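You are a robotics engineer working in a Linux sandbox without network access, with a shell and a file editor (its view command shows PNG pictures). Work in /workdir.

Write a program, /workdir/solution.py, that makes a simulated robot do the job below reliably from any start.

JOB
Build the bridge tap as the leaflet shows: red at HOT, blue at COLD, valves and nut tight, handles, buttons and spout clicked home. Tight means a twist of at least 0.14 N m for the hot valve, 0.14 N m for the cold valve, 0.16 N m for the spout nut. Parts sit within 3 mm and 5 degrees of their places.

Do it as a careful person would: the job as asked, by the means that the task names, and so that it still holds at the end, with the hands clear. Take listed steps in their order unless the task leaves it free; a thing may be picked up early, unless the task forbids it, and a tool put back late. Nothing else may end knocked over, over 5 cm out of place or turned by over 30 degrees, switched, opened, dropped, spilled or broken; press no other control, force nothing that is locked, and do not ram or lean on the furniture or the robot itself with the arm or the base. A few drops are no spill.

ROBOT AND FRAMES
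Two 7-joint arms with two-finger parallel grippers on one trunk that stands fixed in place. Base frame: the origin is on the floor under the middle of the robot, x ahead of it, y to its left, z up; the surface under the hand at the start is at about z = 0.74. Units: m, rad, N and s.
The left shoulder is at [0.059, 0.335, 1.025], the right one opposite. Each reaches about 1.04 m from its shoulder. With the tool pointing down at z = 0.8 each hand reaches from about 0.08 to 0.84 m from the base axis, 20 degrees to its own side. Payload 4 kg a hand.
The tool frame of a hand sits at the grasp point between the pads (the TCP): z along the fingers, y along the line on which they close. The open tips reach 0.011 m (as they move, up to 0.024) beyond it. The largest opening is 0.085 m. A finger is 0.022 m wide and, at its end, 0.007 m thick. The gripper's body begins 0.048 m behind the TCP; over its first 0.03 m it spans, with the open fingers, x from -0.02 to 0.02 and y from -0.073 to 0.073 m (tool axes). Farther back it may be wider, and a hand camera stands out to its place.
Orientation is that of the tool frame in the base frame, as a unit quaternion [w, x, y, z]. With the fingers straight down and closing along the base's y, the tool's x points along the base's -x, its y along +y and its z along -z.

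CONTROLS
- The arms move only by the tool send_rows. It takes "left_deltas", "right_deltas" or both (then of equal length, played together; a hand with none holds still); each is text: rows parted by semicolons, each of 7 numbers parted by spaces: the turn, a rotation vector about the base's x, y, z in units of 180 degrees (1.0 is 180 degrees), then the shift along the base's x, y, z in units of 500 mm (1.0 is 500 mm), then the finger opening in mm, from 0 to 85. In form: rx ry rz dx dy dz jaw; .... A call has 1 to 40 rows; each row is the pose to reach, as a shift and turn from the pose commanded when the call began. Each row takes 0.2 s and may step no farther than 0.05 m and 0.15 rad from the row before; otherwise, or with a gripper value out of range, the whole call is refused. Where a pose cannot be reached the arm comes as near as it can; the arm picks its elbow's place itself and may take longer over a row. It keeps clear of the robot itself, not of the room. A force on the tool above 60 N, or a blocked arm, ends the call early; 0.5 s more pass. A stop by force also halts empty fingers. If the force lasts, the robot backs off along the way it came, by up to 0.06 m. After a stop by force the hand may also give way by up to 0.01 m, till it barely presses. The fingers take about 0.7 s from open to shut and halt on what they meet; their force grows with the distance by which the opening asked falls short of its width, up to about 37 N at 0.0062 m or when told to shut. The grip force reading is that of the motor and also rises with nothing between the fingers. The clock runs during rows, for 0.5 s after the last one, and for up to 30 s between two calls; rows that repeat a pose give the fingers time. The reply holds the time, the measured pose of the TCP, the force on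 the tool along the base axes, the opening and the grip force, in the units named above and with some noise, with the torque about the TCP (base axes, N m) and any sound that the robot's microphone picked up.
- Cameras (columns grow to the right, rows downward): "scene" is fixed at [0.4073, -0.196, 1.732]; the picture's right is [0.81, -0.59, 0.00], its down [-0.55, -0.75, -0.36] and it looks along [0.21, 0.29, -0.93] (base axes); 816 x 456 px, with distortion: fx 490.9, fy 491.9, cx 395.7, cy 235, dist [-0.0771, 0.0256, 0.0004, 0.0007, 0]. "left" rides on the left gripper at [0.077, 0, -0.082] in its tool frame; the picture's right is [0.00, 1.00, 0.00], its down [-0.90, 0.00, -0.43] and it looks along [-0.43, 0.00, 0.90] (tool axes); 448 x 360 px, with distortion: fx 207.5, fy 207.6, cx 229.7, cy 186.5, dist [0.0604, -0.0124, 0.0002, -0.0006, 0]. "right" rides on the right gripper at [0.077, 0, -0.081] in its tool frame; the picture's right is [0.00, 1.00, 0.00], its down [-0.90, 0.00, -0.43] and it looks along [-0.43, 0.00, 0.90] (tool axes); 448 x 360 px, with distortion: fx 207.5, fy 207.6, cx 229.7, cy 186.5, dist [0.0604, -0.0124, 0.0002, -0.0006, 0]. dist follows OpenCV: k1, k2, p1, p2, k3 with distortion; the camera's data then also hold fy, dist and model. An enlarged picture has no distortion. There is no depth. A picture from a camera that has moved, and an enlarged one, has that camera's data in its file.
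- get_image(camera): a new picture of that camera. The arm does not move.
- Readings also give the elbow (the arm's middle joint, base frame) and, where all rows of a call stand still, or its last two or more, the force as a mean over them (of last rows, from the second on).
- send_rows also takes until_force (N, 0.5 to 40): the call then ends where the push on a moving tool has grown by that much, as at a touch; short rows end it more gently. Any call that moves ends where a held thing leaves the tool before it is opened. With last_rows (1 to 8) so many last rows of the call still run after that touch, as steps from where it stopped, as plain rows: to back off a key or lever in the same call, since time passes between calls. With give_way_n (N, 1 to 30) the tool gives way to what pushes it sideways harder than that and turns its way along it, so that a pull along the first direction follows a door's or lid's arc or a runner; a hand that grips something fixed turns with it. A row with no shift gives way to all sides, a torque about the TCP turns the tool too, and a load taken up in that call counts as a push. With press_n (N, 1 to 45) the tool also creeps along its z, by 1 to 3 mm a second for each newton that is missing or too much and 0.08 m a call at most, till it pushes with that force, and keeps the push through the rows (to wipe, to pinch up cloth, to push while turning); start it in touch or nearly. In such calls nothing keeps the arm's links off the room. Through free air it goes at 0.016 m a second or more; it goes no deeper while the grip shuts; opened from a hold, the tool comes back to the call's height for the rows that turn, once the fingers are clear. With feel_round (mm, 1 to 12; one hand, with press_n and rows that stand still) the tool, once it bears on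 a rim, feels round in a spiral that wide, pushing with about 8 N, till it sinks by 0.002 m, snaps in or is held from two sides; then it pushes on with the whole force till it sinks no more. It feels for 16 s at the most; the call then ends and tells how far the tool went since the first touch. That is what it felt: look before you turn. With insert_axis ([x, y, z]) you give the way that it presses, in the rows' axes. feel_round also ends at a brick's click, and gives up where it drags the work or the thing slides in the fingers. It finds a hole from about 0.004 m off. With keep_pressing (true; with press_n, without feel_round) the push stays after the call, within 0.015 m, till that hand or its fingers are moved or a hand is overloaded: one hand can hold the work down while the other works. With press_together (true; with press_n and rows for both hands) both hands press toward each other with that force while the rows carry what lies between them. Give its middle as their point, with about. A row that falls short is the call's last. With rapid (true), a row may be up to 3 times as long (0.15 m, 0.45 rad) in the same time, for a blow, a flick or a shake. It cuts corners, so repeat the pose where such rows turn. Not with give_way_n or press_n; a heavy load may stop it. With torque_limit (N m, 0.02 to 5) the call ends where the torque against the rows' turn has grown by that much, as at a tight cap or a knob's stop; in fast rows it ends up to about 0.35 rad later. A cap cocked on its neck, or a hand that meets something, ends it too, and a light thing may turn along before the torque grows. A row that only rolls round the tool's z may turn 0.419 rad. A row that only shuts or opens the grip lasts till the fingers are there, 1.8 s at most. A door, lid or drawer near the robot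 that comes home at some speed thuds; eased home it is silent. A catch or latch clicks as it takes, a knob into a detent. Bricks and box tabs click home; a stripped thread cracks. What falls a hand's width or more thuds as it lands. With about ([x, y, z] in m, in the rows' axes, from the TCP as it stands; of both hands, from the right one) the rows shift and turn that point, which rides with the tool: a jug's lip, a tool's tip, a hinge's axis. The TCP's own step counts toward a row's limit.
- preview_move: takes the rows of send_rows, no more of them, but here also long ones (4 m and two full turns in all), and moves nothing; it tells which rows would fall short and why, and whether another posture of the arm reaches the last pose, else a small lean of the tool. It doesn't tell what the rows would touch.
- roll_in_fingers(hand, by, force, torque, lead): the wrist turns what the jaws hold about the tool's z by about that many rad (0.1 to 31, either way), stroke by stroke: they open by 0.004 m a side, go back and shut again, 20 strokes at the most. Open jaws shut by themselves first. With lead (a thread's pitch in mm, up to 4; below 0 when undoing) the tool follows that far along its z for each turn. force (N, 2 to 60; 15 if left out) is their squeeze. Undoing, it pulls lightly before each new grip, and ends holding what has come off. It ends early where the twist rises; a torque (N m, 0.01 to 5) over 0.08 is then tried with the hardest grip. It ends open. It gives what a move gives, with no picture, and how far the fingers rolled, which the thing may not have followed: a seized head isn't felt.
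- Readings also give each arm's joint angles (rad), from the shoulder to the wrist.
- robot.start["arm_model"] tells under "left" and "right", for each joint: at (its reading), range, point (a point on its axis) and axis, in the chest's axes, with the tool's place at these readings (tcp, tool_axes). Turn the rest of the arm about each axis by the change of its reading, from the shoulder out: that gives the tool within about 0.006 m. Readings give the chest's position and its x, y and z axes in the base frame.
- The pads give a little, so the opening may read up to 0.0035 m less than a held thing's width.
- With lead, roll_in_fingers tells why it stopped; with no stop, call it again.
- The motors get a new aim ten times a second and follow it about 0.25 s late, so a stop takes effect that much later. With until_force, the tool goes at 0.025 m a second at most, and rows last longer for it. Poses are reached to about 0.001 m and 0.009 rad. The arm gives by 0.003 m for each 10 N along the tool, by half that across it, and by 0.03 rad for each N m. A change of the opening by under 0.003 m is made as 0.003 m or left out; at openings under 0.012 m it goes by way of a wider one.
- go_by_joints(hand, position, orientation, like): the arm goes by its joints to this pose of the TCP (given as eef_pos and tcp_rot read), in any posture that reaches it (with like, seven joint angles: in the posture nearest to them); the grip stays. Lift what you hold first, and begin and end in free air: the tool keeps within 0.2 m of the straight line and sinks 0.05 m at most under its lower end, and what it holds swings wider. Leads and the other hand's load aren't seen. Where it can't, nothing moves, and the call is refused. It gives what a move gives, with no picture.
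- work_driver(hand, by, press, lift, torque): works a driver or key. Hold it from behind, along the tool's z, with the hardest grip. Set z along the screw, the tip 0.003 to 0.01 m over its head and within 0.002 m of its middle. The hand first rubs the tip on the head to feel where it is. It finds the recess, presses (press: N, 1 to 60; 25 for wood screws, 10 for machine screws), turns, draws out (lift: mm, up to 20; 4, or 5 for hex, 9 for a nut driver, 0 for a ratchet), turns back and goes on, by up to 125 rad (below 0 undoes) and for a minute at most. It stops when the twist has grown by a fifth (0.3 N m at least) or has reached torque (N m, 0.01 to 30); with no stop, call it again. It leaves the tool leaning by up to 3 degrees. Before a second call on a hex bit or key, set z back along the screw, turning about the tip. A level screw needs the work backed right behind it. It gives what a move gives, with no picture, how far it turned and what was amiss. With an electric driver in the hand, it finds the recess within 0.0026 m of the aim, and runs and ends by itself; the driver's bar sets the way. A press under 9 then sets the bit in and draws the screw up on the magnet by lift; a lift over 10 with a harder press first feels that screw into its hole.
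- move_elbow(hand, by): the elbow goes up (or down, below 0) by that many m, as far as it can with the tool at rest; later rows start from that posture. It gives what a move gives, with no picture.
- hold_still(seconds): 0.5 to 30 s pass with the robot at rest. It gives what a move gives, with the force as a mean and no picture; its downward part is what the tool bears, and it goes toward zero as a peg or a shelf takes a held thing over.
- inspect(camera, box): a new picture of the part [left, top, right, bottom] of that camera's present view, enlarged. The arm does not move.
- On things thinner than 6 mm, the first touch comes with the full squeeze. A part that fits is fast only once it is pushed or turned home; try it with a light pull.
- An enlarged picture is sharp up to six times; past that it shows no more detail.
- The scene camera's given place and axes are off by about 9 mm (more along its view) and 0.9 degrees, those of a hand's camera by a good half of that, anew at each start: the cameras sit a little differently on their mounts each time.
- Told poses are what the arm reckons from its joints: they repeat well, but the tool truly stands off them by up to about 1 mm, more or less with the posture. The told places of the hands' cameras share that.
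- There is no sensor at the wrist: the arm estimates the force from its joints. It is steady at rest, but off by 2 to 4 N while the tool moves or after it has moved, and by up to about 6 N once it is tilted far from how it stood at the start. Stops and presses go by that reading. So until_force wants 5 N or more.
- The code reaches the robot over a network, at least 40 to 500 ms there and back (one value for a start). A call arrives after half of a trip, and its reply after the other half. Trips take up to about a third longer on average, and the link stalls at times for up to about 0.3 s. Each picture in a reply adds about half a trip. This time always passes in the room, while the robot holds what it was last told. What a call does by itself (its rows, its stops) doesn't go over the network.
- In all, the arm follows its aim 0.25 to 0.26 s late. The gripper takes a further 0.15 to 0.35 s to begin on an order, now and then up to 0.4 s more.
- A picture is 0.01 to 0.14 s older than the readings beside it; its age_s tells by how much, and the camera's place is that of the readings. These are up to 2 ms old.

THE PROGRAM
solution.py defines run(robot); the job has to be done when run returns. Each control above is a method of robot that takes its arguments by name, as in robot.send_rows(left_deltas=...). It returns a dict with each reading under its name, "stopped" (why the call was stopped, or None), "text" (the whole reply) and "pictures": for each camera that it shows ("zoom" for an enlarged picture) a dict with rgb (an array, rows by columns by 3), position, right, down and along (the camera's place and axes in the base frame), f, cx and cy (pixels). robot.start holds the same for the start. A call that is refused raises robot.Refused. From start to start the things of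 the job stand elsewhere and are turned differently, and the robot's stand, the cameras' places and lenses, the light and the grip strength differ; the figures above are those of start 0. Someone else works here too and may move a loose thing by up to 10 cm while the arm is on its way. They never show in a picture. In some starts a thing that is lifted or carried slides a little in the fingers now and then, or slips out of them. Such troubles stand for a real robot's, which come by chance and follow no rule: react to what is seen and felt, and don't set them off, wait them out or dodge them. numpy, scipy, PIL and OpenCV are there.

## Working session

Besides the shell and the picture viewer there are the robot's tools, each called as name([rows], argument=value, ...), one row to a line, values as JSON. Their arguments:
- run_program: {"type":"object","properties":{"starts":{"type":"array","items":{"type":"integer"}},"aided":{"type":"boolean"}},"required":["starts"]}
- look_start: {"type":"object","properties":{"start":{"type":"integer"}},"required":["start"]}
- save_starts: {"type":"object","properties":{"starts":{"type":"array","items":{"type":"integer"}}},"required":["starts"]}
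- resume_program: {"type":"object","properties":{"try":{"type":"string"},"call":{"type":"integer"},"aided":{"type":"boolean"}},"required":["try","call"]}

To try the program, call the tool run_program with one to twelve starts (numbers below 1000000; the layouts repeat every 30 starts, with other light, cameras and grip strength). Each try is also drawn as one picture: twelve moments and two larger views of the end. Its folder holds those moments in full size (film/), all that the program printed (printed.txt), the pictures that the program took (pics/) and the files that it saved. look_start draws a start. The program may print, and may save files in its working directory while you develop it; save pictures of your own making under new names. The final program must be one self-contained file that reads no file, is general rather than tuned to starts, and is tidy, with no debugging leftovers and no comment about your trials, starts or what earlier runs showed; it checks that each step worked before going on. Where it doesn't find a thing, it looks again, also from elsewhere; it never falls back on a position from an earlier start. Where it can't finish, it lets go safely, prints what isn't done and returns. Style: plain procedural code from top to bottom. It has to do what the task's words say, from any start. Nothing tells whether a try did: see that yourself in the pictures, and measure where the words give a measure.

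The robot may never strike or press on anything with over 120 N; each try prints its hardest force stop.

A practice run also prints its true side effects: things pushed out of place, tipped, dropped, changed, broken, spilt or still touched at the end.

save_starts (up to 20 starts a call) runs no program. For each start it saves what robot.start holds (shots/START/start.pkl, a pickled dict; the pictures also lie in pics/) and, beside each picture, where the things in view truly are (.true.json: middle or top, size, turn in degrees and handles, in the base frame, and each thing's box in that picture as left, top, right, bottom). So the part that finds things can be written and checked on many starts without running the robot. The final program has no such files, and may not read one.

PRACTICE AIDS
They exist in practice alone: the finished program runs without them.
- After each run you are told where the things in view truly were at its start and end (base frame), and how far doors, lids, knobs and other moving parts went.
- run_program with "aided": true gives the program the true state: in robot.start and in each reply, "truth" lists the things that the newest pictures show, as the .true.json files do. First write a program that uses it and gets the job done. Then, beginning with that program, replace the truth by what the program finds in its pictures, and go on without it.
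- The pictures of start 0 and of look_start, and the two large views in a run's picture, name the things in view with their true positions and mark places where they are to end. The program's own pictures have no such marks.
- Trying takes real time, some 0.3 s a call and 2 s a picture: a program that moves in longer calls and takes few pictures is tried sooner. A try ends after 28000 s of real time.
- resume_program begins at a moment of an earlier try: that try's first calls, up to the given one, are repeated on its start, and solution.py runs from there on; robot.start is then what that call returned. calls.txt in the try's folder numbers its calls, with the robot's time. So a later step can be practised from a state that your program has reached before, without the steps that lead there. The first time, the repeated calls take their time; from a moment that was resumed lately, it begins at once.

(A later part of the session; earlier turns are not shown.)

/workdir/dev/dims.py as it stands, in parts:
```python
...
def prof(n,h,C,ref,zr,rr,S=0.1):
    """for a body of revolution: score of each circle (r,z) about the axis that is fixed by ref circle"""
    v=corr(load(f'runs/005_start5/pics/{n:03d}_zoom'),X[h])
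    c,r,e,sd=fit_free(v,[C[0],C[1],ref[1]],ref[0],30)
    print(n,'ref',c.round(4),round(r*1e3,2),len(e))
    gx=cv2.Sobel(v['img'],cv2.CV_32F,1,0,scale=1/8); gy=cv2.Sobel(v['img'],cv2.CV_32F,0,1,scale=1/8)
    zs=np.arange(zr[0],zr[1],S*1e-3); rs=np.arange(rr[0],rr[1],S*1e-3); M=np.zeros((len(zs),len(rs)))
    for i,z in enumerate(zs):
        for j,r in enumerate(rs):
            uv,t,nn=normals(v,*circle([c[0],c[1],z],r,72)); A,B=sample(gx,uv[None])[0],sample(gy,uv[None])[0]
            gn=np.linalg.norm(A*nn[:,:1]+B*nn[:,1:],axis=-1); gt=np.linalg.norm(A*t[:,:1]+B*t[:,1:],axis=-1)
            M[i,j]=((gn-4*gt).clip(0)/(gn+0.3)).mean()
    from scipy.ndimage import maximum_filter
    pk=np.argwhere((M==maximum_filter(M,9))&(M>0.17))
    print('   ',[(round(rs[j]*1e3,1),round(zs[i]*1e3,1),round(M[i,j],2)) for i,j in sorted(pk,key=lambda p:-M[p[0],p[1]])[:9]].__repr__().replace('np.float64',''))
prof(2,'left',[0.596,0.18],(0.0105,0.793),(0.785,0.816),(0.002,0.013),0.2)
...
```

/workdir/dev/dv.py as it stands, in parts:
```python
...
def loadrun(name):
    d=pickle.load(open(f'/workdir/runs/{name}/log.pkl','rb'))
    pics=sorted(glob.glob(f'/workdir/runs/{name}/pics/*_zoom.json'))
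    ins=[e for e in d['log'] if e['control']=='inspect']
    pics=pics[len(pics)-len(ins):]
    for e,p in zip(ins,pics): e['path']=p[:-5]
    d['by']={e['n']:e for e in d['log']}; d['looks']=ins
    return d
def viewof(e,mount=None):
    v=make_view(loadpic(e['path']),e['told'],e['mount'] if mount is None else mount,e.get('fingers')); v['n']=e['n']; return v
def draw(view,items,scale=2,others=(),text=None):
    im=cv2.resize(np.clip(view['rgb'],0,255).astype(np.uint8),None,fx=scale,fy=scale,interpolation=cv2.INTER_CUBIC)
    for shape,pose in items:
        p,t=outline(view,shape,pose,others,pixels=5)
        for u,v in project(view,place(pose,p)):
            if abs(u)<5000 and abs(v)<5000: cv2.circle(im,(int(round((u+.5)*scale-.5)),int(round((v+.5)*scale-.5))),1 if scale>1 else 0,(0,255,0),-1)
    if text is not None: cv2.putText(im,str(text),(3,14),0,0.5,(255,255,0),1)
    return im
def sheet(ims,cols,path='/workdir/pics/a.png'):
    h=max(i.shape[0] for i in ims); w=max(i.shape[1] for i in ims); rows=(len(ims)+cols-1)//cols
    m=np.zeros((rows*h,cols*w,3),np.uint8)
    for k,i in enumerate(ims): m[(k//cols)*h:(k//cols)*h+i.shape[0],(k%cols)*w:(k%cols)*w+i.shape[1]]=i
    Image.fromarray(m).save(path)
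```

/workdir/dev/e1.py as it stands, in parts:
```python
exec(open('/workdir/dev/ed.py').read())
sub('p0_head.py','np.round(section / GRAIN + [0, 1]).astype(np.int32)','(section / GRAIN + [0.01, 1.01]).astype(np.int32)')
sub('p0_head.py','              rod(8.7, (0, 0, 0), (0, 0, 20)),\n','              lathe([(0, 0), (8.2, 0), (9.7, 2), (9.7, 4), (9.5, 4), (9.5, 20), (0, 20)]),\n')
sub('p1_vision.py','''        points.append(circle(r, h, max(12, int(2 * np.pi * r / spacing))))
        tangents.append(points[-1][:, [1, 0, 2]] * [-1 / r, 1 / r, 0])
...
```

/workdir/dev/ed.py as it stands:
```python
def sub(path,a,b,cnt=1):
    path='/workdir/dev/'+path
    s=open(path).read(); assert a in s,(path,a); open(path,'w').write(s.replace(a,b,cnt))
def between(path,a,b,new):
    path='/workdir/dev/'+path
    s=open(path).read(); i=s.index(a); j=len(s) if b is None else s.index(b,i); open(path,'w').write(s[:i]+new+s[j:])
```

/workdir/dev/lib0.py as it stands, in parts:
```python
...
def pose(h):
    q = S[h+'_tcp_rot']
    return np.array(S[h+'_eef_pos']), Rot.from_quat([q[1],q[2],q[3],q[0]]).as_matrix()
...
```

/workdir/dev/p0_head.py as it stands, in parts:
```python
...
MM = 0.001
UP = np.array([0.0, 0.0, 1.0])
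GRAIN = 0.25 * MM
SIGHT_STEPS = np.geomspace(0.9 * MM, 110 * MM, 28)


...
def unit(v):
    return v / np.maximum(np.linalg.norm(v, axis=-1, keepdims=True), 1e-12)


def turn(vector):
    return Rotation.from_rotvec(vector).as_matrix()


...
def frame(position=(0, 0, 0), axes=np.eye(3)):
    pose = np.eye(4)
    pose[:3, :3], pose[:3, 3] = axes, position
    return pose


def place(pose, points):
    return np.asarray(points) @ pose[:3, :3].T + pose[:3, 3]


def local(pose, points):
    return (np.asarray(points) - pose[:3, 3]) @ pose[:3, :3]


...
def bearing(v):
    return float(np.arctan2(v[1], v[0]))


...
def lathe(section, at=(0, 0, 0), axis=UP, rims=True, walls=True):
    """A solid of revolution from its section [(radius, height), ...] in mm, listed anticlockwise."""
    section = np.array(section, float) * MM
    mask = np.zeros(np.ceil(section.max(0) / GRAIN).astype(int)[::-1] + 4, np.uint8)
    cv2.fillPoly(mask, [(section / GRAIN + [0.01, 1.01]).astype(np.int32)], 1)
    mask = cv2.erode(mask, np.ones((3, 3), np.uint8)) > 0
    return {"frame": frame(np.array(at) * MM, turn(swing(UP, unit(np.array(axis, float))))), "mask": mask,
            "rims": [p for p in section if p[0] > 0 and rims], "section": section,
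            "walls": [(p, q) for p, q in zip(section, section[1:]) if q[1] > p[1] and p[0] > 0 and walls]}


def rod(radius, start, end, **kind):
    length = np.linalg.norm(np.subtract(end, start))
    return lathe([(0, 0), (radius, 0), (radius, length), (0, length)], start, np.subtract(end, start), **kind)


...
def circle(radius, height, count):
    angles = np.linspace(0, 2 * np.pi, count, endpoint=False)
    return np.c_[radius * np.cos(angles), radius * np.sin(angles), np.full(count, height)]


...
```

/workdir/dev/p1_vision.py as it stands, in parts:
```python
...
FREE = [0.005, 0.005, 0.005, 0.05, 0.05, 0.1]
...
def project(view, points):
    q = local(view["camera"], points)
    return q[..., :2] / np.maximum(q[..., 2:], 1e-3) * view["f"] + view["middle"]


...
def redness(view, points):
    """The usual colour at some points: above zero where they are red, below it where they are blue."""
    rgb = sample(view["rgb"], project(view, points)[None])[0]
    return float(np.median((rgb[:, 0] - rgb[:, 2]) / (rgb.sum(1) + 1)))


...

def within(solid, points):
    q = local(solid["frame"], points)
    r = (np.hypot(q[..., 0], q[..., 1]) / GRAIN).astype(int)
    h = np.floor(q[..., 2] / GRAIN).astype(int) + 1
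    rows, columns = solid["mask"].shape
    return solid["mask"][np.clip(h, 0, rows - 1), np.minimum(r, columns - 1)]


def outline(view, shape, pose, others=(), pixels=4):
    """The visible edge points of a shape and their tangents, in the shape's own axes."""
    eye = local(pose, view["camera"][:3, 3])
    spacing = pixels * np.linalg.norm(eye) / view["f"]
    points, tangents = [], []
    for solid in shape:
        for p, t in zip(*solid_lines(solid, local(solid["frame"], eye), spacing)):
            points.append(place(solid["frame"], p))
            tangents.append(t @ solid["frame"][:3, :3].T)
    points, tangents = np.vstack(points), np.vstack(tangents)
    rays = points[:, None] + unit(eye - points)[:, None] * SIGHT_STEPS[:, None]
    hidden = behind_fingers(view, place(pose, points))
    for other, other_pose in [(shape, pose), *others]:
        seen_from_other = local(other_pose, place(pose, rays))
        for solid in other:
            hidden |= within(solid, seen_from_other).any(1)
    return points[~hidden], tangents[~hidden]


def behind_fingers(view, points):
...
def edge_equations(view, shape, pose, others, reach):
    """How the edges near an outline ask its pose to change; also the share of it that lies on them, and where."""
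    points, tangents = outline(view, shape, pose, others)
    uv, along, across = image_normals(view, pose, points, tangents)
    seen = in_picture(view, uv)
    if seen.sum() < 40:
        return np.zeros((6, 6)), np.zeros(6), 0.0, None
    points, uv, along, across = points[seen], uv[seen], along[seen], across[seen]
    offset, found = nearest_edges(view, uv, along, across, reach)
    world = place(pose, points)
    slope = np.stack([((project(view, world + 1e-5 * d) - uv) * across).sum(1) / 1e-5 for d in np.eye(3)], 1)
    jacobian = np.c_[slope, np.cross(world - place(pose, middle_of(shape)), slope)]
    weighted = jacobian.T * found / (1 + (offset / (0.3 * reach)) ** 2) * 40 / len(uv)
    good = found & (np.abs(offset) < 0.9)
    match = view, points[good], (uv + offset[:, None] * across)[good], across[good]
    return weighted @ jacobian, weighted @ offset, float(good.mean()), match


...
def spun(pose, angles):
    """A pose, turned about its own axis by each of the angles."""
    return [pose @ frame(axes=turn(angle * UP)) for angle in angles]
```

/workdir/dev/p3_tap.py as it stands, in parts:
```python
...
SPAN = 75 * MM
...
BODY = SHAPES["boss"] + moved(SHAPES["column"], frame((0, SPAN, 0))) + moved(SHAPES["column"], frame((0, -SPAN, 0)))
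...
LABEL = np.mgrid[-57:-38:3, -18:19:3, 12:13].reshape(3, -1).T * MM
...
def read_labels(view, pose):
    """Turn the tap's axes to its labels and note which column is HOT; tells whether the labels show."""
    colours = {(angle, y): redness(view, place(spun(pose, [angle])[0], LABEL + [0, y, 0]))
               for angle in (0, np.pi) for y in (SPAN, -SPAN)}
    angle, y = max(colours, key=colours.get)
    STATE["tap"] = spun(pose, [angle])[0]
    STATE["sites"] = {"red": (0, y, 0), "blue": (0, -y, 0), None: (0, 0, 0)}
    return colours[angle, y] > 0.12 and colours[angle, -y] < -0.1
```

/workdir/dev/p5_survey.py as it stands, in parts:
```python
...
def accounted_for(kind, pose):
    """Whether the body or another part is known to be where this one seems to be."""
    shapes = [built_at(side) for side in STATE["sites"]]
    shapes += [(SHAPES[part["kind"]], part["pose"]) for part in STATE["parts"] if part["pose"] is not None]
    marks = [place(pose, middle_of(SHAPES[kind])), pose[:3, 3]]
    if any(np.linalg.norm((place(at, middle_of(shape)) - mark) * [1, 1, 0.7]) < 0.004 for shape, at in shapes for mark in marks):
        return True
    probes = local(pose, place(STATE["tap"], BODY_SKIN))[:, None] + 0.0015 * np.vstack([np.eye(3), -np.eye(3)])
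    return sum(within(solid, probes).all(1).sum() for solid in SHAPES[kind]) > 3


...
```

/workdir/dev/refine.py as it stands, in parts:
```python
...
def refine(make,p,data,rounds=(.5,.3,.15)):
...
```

View /workdir/pics/a.png

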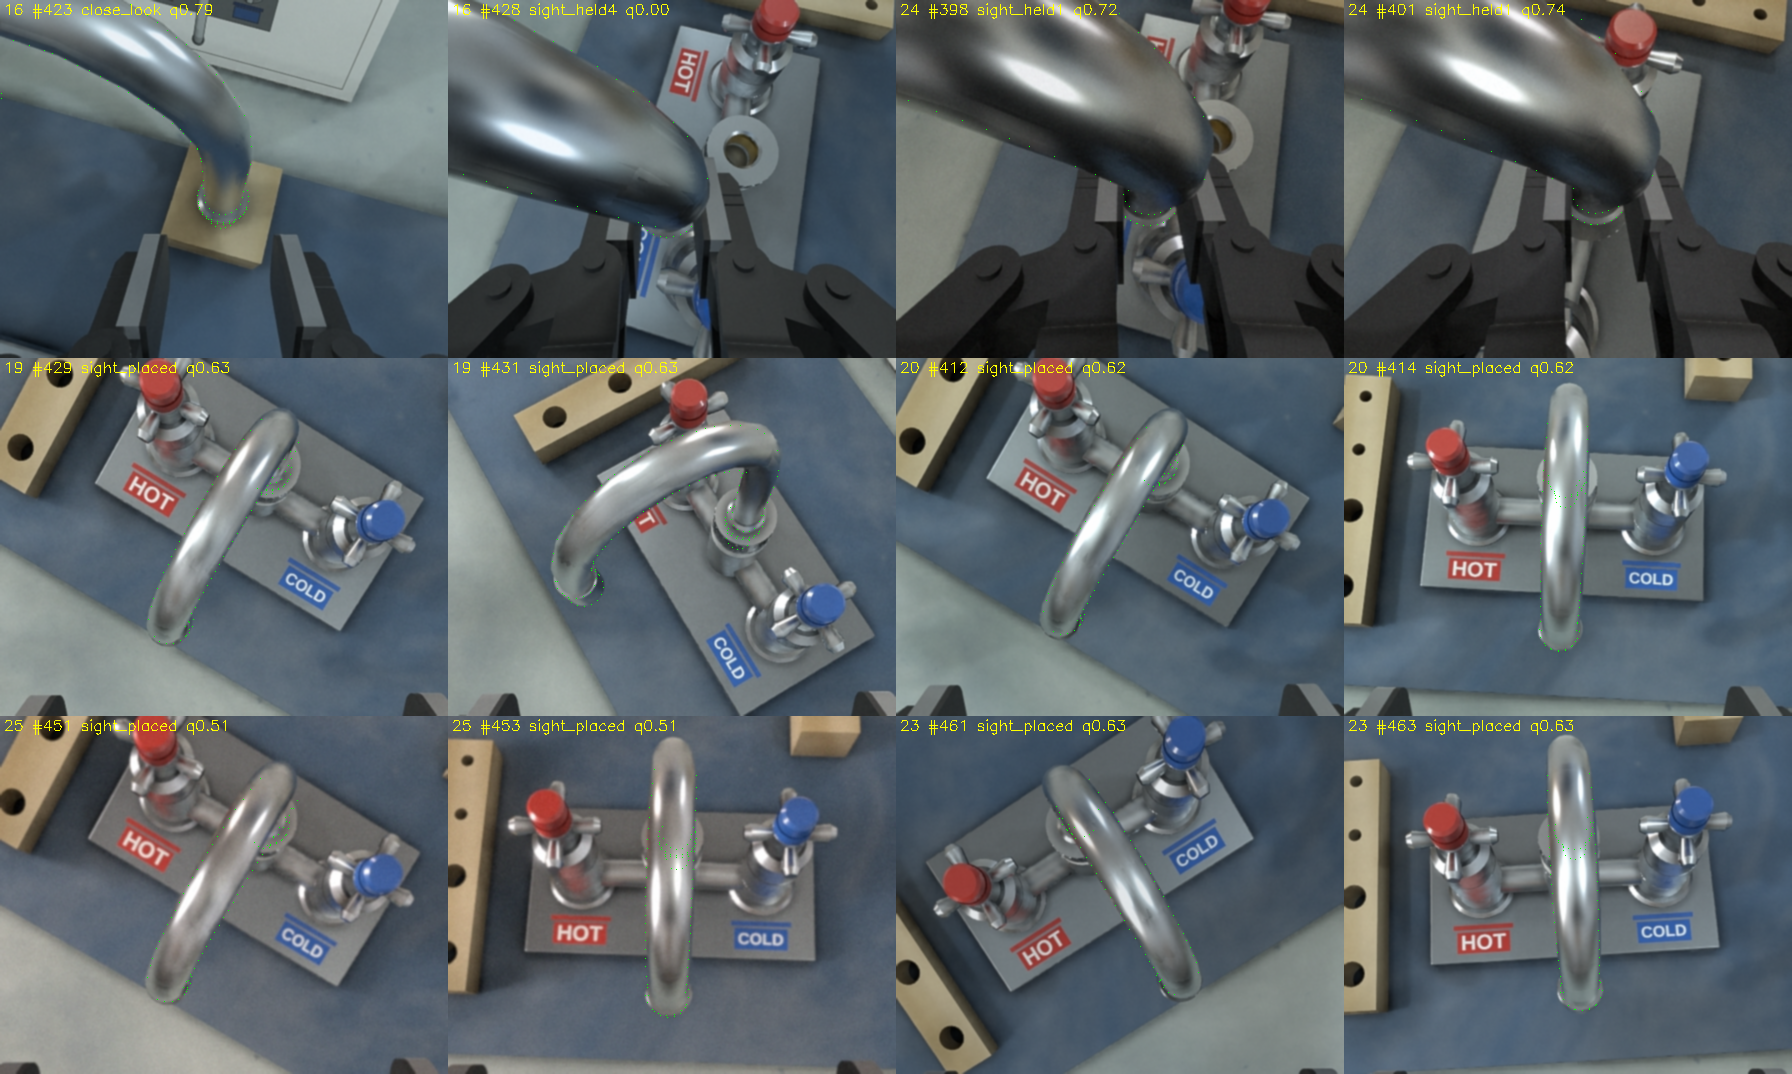

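```bash
cd /workdir; python3 - <<'EOF'
exec(open('/workdir/dev/dv.py').read())
for name,a,b,h in (('019_start18',128,156,'right'),('019_start19',76,97,'left'),('019_start22',130,144,'right'),('019_start22',236,250,'right')):
    d=loadrun(name); print(name)
    for n in range(a,b):
        e=d['by'][n]; r=e['reply']
        if 'screw_home' in e['tag']:
            hh='left' if 'left_deltas' in e['arguments'] or e['arguments'].get('hand')=='left' else 'right'
            print(' ',n,e['control'][:4],e['tag'][-2],hh,np.array(r[hh+'_eef_pos']),'F',r[hh+'_force'],'T',r[hh+'_wrist_torque'],'w',r[hh+'_grip_width'],'j7 %.2f'%r[hh+'_joint angles'][6],str(r.get('stopped'))[:60])
EOF
grep -h screwed runs/019_*/printed.txt | awk '{print $6,$8}' | tr '\n' ';'
```

```text
019_start18
  144 send go right [ 0.6657 -0.0751  0.902 ] F [-1.5, 0.6, 0.9] T [0.17, -0.05, 0.09] w 0.0383 j7 1.86 None
  145 send go right [ 0.6653 -0.0756  0.8478] F [-0.3, -1.2, 0.2] T [0.33, -0.09, 0.04] w 0.0383 j7 1.82 None
  146 send screw_home right [ 0.6654 -0.0753  0.8464] F [-2.2, -0.1, 2.9] T [0.06, 0.02, 0.09] w 0.0235 j7 -1.69 None
  147 send screw_home right [ 0.6657 -0.0755  0.8473] F [0.4, 0.5, -0.4] T [0.07, 0.14, -0.19] w 0.0383 j7 1.75 None
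  148 send go right [ 0.6656 -0.075   0.8473] F [0.5, 0.9, -0.2] T [-0.04, 0.17, -0.18] w 0.0383 j7 1.74 None
  149 send screw_home right [ 0.6656 -0.0754  0.8469] F [0.7, 1.1, -0.1] T [0.04, 0.16, -0.08] w 0.0232 j7 -0.41 stopped in row 9 (right hand): the torque grew by the amount
  150 roll screw_home right [ 0.665  -0.0749  0.8448] F [-0.4, 0.3, 0.8] T [0.2, -0.1, 0.03] w 0.0351 j7 -1.16 None
  151 roll screw_home right [ 0.6657 -0.0754  0.8429] F [-1.0, 1.7, 0.2] T [-0.12, 0.02, 0.07] w 0.0351 j7 -1.85 None
  152 roll screw_home right [ 0.6654 -0.075   0.8411] F [-0.4, -0.4, -0.3] T [0.11, 0.13, -0.03] w 0.0351 j7 -0.17 the twist at the wrist rose to the torque asked for
  153 send go right [ 0.6655 -0.0753  0.8816] F [0.1, 0.6, -0.5] T [0.05, 0.11, 0.05] w 0.0351 j7 -0.17 None
019_start19
  86 send go left [0.6647 0.0746 0.9021] F [-0.5, -1.1, -0.8] T [0.28, 0.02, -0.03] w 0.0384 j7 -2.00 None
  87 send go left [0.6639 0.0739 0.8469] F [-0.2, -0.6, 1.4] T [-0.03, -0.11, -0.05] w 0.0384 j7 -2.00 None
  88 send go left [0.6643 0.0739 0.8476] F [-0.4, -0.7, 1.3] T [-0.04, -0.13, -0.03] w 0.0384 j7 -2.00 None
  89 send screw_home left [0.665  0.0749 0.8467] F [-3.5, 1.7, 5.5] T [0.23, -0.02, -0.01] w 0.0232 j7 1.71 None
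  90 send screw_home left [0.6647 0.0739 0.8467] F [-0.7, -0.5, 1.6] T [0.35, -0.1, -0.27] w 0.0384 j7 -1.72 None
  91 send go left [0.6647 0.0747 0.847 ] F [-0.4, -0.5, 1.7] T [0.32, -0.04, -0.26] w 0.0384 j7 -1.72 None
  92 send screw_home left [0.6644 0.0748 0.8465] F [-0.9, -0.9, 1.1] T [0.19, -0.12, 0.13] w 0.0232 j7 -0.52 stopped in row 6 (left hand): the torque grew by the amount 
  93 roll screw_home left [0.6643 0.0748 0.8449] F [-1.4, -1.6, 0.7] T [0.18, -0.06, -0.2] w 0.0352 j7 0.21 None
  94 roll screw_home left [0.6642 0.0745 0.8434] F [-1.3, 0.0, 1.8] T [0.06, -0.19, -0.12] w 0.0352 j7 0.87 None
  95 roll screw_home left [0.6646 0.0741 0.8416] F [0.1, -1.3, 0.2] T [0.17, -0.14, -0.12] w 0.0352 j7 0.09 the twist at the wrist rose to the torque asked for
  96 send go left [0.6651 0.0745 0.8818] F [-0.2, -1.7, 0.6] T [0.33, -0.06, -0.12] w 0.0352 j7 0.09 None
019_start22
  134 send go right [ 0.665  -0.0745  0.9043] F [0.8, 0.7, -0.6] T [-0.06, 0.18, -0.11] w 0.0381 j7 1.85 None
  135 send go right [ 0.665  -0.0747  0.8502] F [0.7, 0.2, 0.0] T [0.06, 0.05, -0.08] w 0.0381 j7 1.82 None
  136 send screw_home right [ 0.6646 -0.0743  0.8499] F [-4.6, -0.7, 1.7] T [-0.27, -0.09, -0.01] w 0.0231 j7 -1.72 None
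  137 send screw_home right [ 0.6645 -0.0748  0.8491] F [1.0, 1.2, -1.5] T [0.02, 0.09, -0.36] w 0.0385 j7 1.74 None
  138 send go right [ 0.6646 -0.0747  0.8494] F [0.9, 1.6, -1.4] T [-0.07, 0.1, -0.35] w 0.0385 j7 1.73 None
  139 send screw_home right [ 0.6647 -0.0747  0.8482] F [1.5, 0.7, 0.7] T [-0.01, 0.13, 0.07] w 0.0231 j7 -1.71 stopped in row 12 (right hand): the torque grew by the amoun
  140 roll screw_home right [ 0.6647 -0.0744  0.8473] F [1.2, 1.0, -1.6] T [0.02, 0.17, -0.24] w 0.0353 j7 -2.54 None
  141 roll screw_home right [ 0.6639 -0.075   0.8466] F [0.6, -0.4, -0.8] T [0.23, 0.11, -0.15] w 0.0353 j7 -0.35 None
  142 roll screw_home right [ 0.6644 -0.0749  0.8461] F [1.1, 0.5, -0.3] T [0.05, -0.2, -0.31] w 0.0353 j7 -0.13 the twist at the wrist rose to the torque asked for
  143 send go right [ 0.6642 -0.0749  0.8859] F [-0.1, 1.8, -0.9] T [-0.15, 0.01, -0.21] w 0.0353 j7 -0.13 None
019_start22
  238 send go right [ 0.6644 -0.0005  0.8877] F [0.7, 1.8, -1.0] T [-0.28, -0.09, -0.04] w 0.0522 j7 1.95 None
  239 send go right [ 0.6653 -0.0004  0.856 ] F [-0.2, -0.1, -0.2] T [-0.05, -0.17, -0.03] w 0.0522 j7 1.93 None
  240 send screw_home right [0.6645 0.0011 0.8557] F [2.4, 1.5, 1.6] T [-0.01, 0.02, -0.26] w 0.0395 j7 -1.85 None
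  241 send screw_home right [ 0.6647 -0.0005  0.8552] F [0.3, 1.2, -1.1] T [-0.06, 0.16, -0.16] w 0.0522 j7 1.90 None
  242 send go right [0.6644 0.0004 0.8553] F [0.4, 1.2, -0.8] T [-0.07, 0.19, -0.15] w 0.0522 j7 1.89 None
  243 send screw_home right [0.6647 0.0006 0.8547] F [0.4, -0.7, -1.5] T [0.26, 0.04, -0.24] w 0.0395 j7 -1.85 None
  244 send screw_home right [ 0.6648 -0.0004  0.8545] F [1.4, 0.7, -1.2] T [-0.02, -0.04, -0.4] w 0.0522 j7 1.90 None
  245 send go right [ 0.6648 -0.0001  0.8548] F [1.3, 0.8, -1.3] T [-0.01, -0.06, -0.4] w 0.0522 j7 1.90 None
  246 send screw_home right [0.6639 0.     0.8546] F [1.6, 1.8, -1.0] T [0.01, 0.15, -0.39] w 0.0395 j7 -0.06 stopped in row 8 (right hand): the torque grew by the amount
  247 roll screw_home right [0.6652 0.0002 0.8531] F [-0.8, 0.9, -1.3] T [-0.16, -0.04, -0.3] w 0.0598 j7 -0.79 None
  248 roll screw_home right [0.6641 0.0008 0.8531] F [2.1, -0.4, -0.4] T [0.02, 0.09, -0.15] w 0.0598 j7 -1.97 the twist at the wrist rose to the torque asked for
  249 send go right [0.6648 0.0004 0.8935] F [1.0, 0.6, -0.8] T [0.11, 0.18, -0.24] w 0.0598 j7 -1.98 None
87 7;84 6;72 5;88 7;81 6;72 5;90 7;127 2;72 5;130 2;94 7;73 5;91 7;88 7;69 5;91 7;130 2;86 3;92 7;96 7;71 5;99 7;90 7;72 5;93 7;93 7;72 5;88 7;91 7;73 5;88 7;85 7;69 5;
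```

```bash
cd /workdir; head -5 runs/019_start27/printed.txt | cut -c1-150; cat > dev/t14.py <<'EOF'
exec(open('/workdir/dev/dv.py').read())
ims=[]
for name in sorted(glob.glob('/workdir/runs/01[789]_*')):
    name=name.split('/')[-1]; d=loadrun(name)
    e=next(e for e in d['looks'] if e.get('fits') and e['fits'][0][0]=='find_tap' and e['fits'][0][2]>0.5); v=viewof(e); pose=e['fits'][0][3]; pose=frame(pose[:3,3],turn(bearing(pose[:3,0])*UP))
    c={(round(a,1),y):round(redness(v,place(spun(pose,[a])[0],LABEL+[0,y,0])),2) for a in (0,np.pi) for y in (SPAN,-SPAN)}
    print(name,e['n'],list(c.values()))
    if name in('019_start27','019_start26'):
        im=draw(v,[(BODY,pose)],2)
        for y in (SPAN,-SPAN):
            for u in project(v,place(pose,LABEL+[0,y,0])): cv2.circle(im,(int(u[0]*2),int(u[1]*2)),1,(255,255,0),-1)
        ims.append(im)
sheet(ims,2)
EOF
python3 dev/t14.py
```

```text
  find_tap     #11 20s site   q 0.61 [669.6   3.2 740. ] tilt 0>-0 yaw -0.1 | [0.665, 0.0, 0.792] 0.751 y-90.0 t0
  find_tap     #12 20s site   q 0.58 [669.7   3.3 740. ] tilt 0>-0 yaw -0.1 | [0.665, 0.0, 0.792] 0.751 y-90.0 t0
  find_tap     #13 20s site   q 0.61 [669.5   3.2 740. ] tilt 0>-0 yaw -0.1 | [0.665, 0.0, 0.792] 0.751 y-90.0 t0
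  find_tap     #14 20s site   q 0.17 [ 578.7 -160.3  730. ] tilt 0>0 yaw 3.6 | [0.665, 0.0, 0.792] 0.751 y-90.0 t0
  find_tap     #21 35s site   q 0.75 [668.8  -2.3 756.1] tilt 0>0 yaw 0.3 | [0.665, 0.0, 0.792] 0.751 y-90.0 t0
017_start10 9 [0.14, -0.17, -0.0, -0.0]
017_start5 9 [0.14, -0.17, -0.03, -0.03]
017_start8 9 [0.21, -0.23, -0.01, 0.0]
017_start9 9 [-0.01, 0.01, 0.19, -0.19]
018_start11 11 [0.15, -0.16, -0.02, -0.01]
018_start13 11 [0.13, -0.22, -0.04, -0.03]
018_start14 11 [0.1, -0.19, -0.06, -0.06]
018_start15 11 [0.14, -0.18, -0.03, -0.03]
019_start16 11 [0.13, -0.18, -0.05, -0.04]
019_start17 11 [0.15, -0.23, -0.04, -0.03]
019_start18 11 [0.08, -0.26, -0.08, -0.08]
019_start19 11 [0.17, -0.18, -0.02, -0.01]
019_start20 11 [0.13, -0.22, -0.03, -0.03]
019_start22 11 [0.14, -0.21, -0.02, -0.02]
019_start23 11 [0.13, -0.17, -0.04, -0.03]
019_start24 11 [0.17, -0.16, 0.0, 0.01]
019_start25 11 [0.18, -0.15, 0.01, 0.02]
019_start26 11 [0.16, -0.15, -0.03, -0.02]
019_start27 11 [0.11, -0.19, -0.05, -0.04]
019_start28 11 [0.14, -0.2, -0.03, -0.02]
```

View /workdir/pics/a.png

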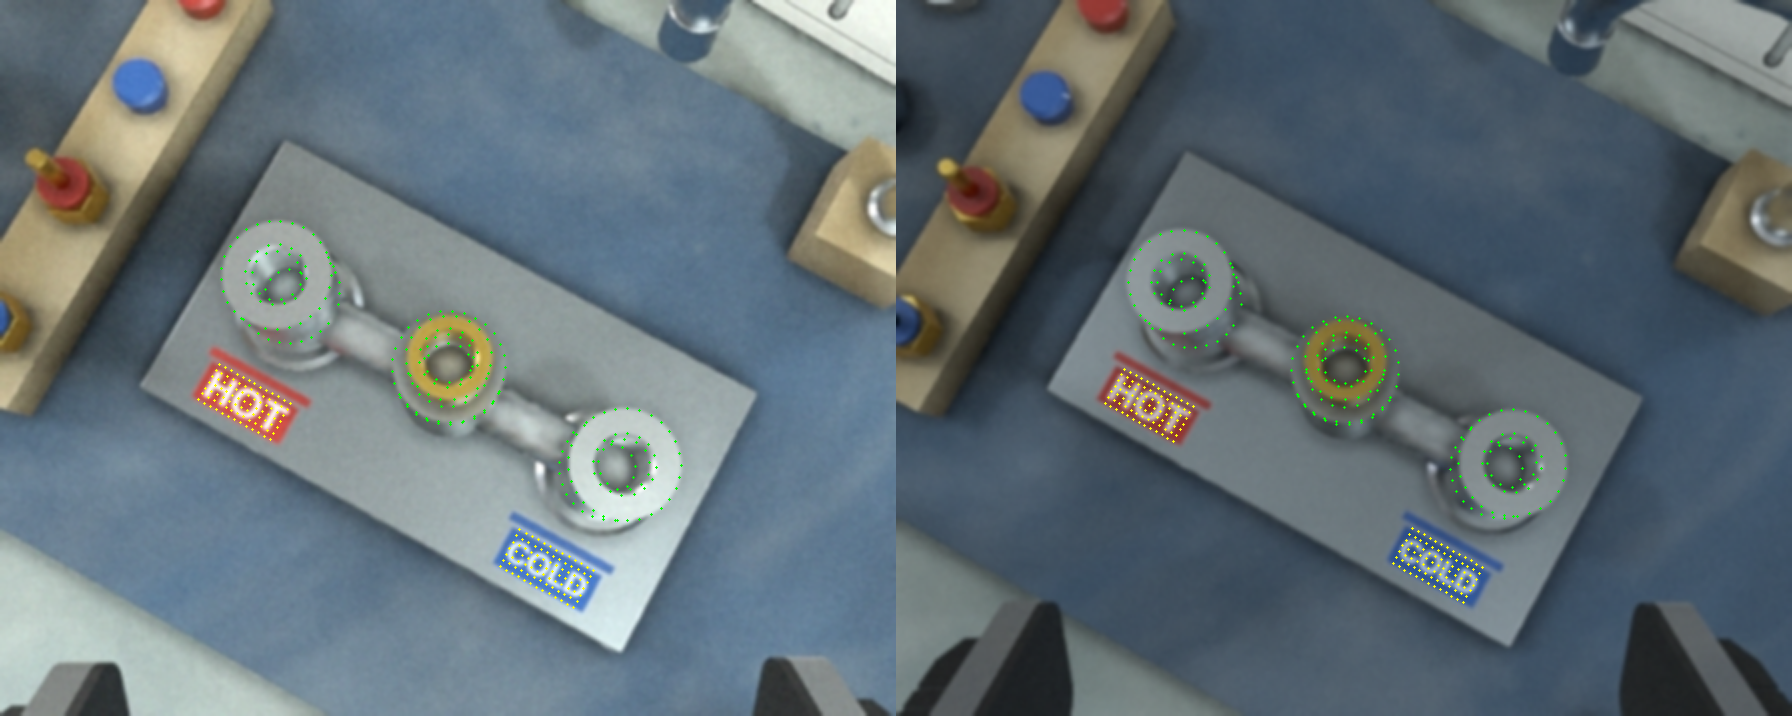

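```bash
cd /workdir; cp -r dev dev_ctx6a 2>/dev/null; mv dev_ctx6a dev/old/ctx6a; python3 - <<'EOF'
exec(open('dev/ed.py').read())
sub('p3_tap.py','return colours[angle, y] > 0.12 and colours[angle, -y] < -0.1','return colours[angle, y] - colours[angle, -y] > 0.18')
sub('p0_head.py','SIGHT_STEPS = np.geomspace(0.9 * MM, 110 * MM, 28)\n','')
sub('p0_head.py','''"rims": [p for p in section if p[0] > 0 and rims], "section": section,''','''"rims": [p for p in section if p[0] > 0 and rims], "section": section,
            "ball": (middle * UP, np.linalg.norm(section - [0, middle], axis=1).max()),''')
sub('p0_head.py','''    mask = np.zeros(np.ceil''','''    middle = (section[:, 1].min() + section[:, 1].max()) / 2
    mask = np.zeros(np.ceil''')
between('p1_vision.py','def within(solid','def outline(','''def within(solid, points):
    """Which of some points, in the solid's own axes, lie inside it."""
    r = (np.hypot(points[..., 0], points[..., 1]) / GRAIN).astype(int)
    h = np.floor(points[..., 2] / GRAIN).astype(int) + 1
    rows, columns = solid["mask"].shape
    return solid["mask"][np.clip(h, 0, rows - 1), np.minimum(r, columns - 1)]


def behind_solid(solid, pose, eye, points):
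    """Which of some points a solid at a pose hides from an eye."""
    eye, points = local(pose, eye), local(pose, points)
    (centre, radius), rays = solid["ball"], unit(eye - points)
    nearest = ((centre - points) * rays).sum(1)
    half = np.sqrt(np.maximum(radius ** 2 + nearest ** 2 - ((centre - points) ** 2).sum(1), 0))
    hidden = (half > 0) & (nearest + half > MM)
    if hidden.any():
        enter, leave = np.maximum(nearest - half, 0.9 * MM)[hidden, None], (nearest + half)[hidden, None]
        steps = enter * (leave / enter) ** np.linspace(0, 1, 24)
        hidden[hidden] = within(solid, points[hidden, None] + steps[..., None] * rays[hidden, None]).any(1)
    return hidden


''')
between('p1_vision.py','    rays = points[:, None] + unit(eye','    return points[~hidden]','''    world = place(pose, points)
    hidden = behind_fingers(view, world)
    for other, other_pose in [(shape, pose), *others]:
        for solid in other:
            hidden |= behind_solid(solid, other_pose @ solid["frame"], view["camera"][:3, 3], world)
''')
sub('p5_survey.py','within(solid, probes).all(1)','within(solid, local(solid["frame"], probes)).all(1)')
EOF
time python3 dev/reg.py 019_start17 019_start26 | cut -c1-130
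cat > dev/refine5.py <<'EOF'
__name__='x'
exec(open('/workdir/dev/refine.py').read())
def spout(p):
    R=p['R']; A=[(R-R*np.cos(a),0,p['H']+R*np.sin(a)) for a in np.linspace(0,np.pi,19)]
    return [lathe([(0,p['c0']),(p['rc'],p['c0']),(p['rc'],p['c1']),(p['r'],p['c2']),(0,p['c2'])]),rod(p['r'],(0,0,p['c2']),A[0],rims=False),
            lathe([(0,0),(p['r0'],0),(p['rs'],p['hs']),(p['rs'],p['c0']),(0,p['c0'])]),
            lathe([(0,p['o0']),(p['ro'],p['o0']),(p['ro'],p['o1']),(0,p['o1'])],(2*R,0,0)),rod(p['r'],(2*R,0,p['o1']),A[-1],rims=False)]+[rod(p['r'],a,b,rims=False) for a,b in zip(A,A[1:])]
p=dict(R=55,H=89,r=9,c0=30,c1=33.6,c2=35.2,rc=12.5,r0=7,rs=8.3,hs=1.5,o0=70,o1=84,ro=10.6)
data=[]
d=loadrun('019_start16')
for n in (482,507,683,710,735,474,480,499,528,457):
    e=d['by'][n]; data.append([viewof(e),e['fits'][0][3],FREE,[],0])
d=loadrun('019_start24')
for n in (453,465,393):
    e=d['by'][n]; data.append([viewof(e),e['fits'][0][3],FREE,[],0])
refine(spout,p,data,(.6,.5,.4,.3,.15,.1))
sheet([draw(it[0],[(spout(p),it[1])],2) for it in (data[0],data[2],data[5],data[10])],2)
EOF
python3 dev/refine5.py | sed 's/np.float64//g'
```

```text
close_look     button       n= 4 old q 0.95 (min 0.91) new 0.95 (min 0.89) moved max 0.00 pts min 139
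close_look     handle       n= 4 old q 0.74 (min 0.72) new 0.74 (min 0.72) moved max 0.01 pts min 430
close_look     nut          n= 2 old q 0.89 (min 0.88) new 0.89 (min 0.89) moved max 0.00 pts min 342
close_look     ring         n= 2 old q 0.90 (min 0.88) new 0.89 (min 0.88) moved max 0.00 pts min 402
close_look     shroud       n= 5 old q 0.83 (min 0.71) new 0.85 (min 0.77) moved max 0.33 pts min 291
close_look     spout        n= 2 old q 0.73 (min 0.68) new 0.74 (min 0.69) moved max 0.33 pts min 188
close_look     valve        n= 4 old q 0.77 (min 0.67) new 0.77 (min 0.66) moved max 0.01 pts min 129
find_turn      handle       n= 4 old q 0.78 (min 0.76) new 0.78 (min 0.76) moved max 0.00 pts min 443
find_turn      spout        n= 2 old q 0.73 (min 0.72) new 0.70 (min 0.69) moved max 1.66 pts min 122
identify       button       n= 4 old q 0.90 (min 0.87) new 0.90 (min 0.87) moved max 0.00 pts min 137
identify       handle       n= 4 old q 0.85 (min 0.84) new 0.85 (min 0.81) moved max 0.01 pts min 256
identify       nut          n= 2 old q 0.88 (min 0.88) new 0.88 (min 0.87) moved max 0.00 pts min 305
identify       ring         n= 2 old q 0.86 (min 0.85) new 0.86 (min 0.85) moved max 0.00 pts min 355
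identify       shroud       n= 4 old q 0.88 (min 0.84) new 0.88 (min 0.84) moved max 0.00 pts min 277
identify       spout        n= 2 old q 0.81 (min 0.80) new 0.82 (min 0.80) moved max 0.13 pts min 137
identify       valve        n= 4 old q 0.85 (min 0.77) new 0.84 (min 0.77) moved max 0.00 pts min 141
sight_held     button       n= 8 old q 0.81 (min 0.74) new 0.81 (min 0.70) moved max 0.17 pts min 152
sight_held     handle       n= 8 old q 0.78 (min 0.72) new 0.79 (min 0.72) moved max 0.05 pts min 422
sight_held     nut          n= 4 old q 0.92 (min 0.91) new 0.92 (min 0.91) moved max 0.01 pts min 388
sight_held     ring         n= 4 old q 0.80 (min 0.77) new 0.80 (min 0.78) moved max 0.04 pts min 486
sight_held     shroud       n= 8 old q 0.86 (min 0.82) new 0.87 (min 0.83) moved max 0.03 pts min 329
sight_held     spout        n= 4 old q 0.76 (min 0.70) new 0.77 (min 0.72) moved max 0.52 pts min 90
sight_held     valve        n= 8 old q 0.74 (min 0.70) new 0.74 (min 0.67) moved max 0.19 pts min 203
sight_placed   button       n= 8 old q 0.85 (min 0.77) new 0.85 (min 0.76) moved max 0.06 pts min 190
sight_placed   handle       n=11 old q 0.70 (min 0.66) new 0.70 (min 0.66) moved max 0.02 pts min 406
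sight_placed   nut          n= 4 old q 0.75 (min 0.71) new 0.75 (min 0.70) moved max 0.00 pts min 338
sight_placed   ring         n= 2 old q 0.91 (min 0.87) new 0.91 (min 0.88) moved max 0.01 pts min 260
sight_placed   shroud       n= 4 old q 0.88 (min 0.84) new 0.88 (min 0.85) moved max 0.00 pts min 241
sight_placed   spout        n= 4 old q 0.70 (min 0.63) new 0.69 (min 0.59) moved max 0.59 pts min 80
sight_placed   valve        n= 8 old q 0.93 (min 0.83) new 0.92 (min 0.83) moved max 0.01 pts min 119
sight_site     for button   n= 3 old q 0.58 (min 0.51) new 0.60 (min 0.52) moved max 0.03 pts min 419
sight_site     for handle   n= 4 old q 0.76 (min 0.70) new 0.76 (min 0.71) moved max 0.00 pts min 251
sight_site     for nut      n= 2 old q 0.57 (min 0.54) new 0.57 (min 0.54) moved max 0.01 pts min 462
sight_site     for ring     n= 2 old q 0.68 (min 0.66) new 0.67 (min 0.65) moved max 0.00 pts min 303
sight_site     for shroud   n= 4 old q 0.79 (min 0.73) new 0.79 (min 0.72) moved max 0.00 pts min 211
sight_site     for spout    n= 2 old q 0.67 (min 0.65) new 0.66 (min 0.63) moved max 0.01 pts min 314
sight_site     for valve    n= 4 old q 0.58 (min 0.51) new 0.58 (min 0.52) moved max 0.01 pts min 239
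0.6 {'R': 55, 'H': 89, 'r': 9, 'c0': 30, 'c1': 33.6, 'c2': 35.2, 'rc': 12.5, 'r0': 7, 'rs': 8.3, 'hs': 1.5, 'o0': 70, 'o1': 84, 'ro': 10.6} [0.84 0.82 0.79 0.84 0.83 0.52 0.6  0.53 0.44 0.79 0.77 0.76 0.74]
0.5 {'R': (55.0), 'H': (89.0), 'r': (9.0), 'c0': (30.0), 'c1': (33.6), 'c2': (35.8), 'rc': (12.5), 'r0': (7.0), 'rs': (8.9), 'hs': (1.5), 'o0': (70.0), 'o1': (84.0), 'ro': (10.6)} [0.84 0.86 0.9  0.89 0.93 0.57 0.62 0.54 0.46 0.79 0.72 0.7  0.74]
0.4 {'R': (55.0), 'H': (89.0), 'r': (9.0), 'c0': (30.0), 'c1': (33.6), 'c2': (35.8), 'rc': (12.5), 'r0': (7.0), 'rs': (8.9), 'hs': (1.5), 'o0': (70.0), 'o1': (83.0), 'ro': (10.6)} [0.84 0.87 0.9  0.89 0.93 0.57 0.61 0.54 0.48 0.78 0.71 0.7  0.75]
0.3 {'R': (55.0), 'H': (89.0), 'r': (9.0), 'c0': (30.0), 'c1': (33.6), 'c2': (35.8), 'rc': (12.5), 'r0': (7.0), 'rs': (8.9), 'hs': (1.5), 'o0': (70.0), 'o1': (83.0), 'ro': (10.6)} [0.83 0.88 0.88 0.91 0.92 0.57 0.62 0.54 0.53 0.78 0.72 0.71 0.77]
0.15 {'R': (55.0), 'H': (89.0), 'r': (9.0), 'c0': (30.0), 'c1': (33.9), 'c2': (35.8), 'rc': (12.5), 'r0': (7.0), 'rs': (8.9), 'hs': (1.5), 'o0': (70.0), 'o1': (83.0), 'ro': (10.6)} [0.84 0.88 0.89 0.92 0.92 0.56 0.61 0.55 0.6  0.76 0.72 0.72 0.77]
0.1 {'R': (55.0), 'H': (89.0), 'r': (9.0), 'c0': (30.0), 'c1': (33.9), 'c2': (35.8), 'rc': (12.5), 'r0': (7.0), 'rs': (8.9), 'hs': (1.5), 'o0': (70.0), 'o1': (83.0), 'ro': (10.6)} [0.84 0.87 0.88 0.92 0.93 0.56 0.62 0.54 0.57 0.75 0.71 0.72 0.75]
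{'R': (55.0), 'H': (89.0), 'r': (9.0), 'c0': (30.0), 'c1': (33.9), 'c2': (35.8), 'rc': (12.5), 'r0': (7.0), 'rs': (8.9), 'hs': (1.5), 'o0': (70.1), 'o1': (83.0), 'ro': (10.6)}
real	0m8.486s
user	0m6.460s
sys	0m0.261s
```

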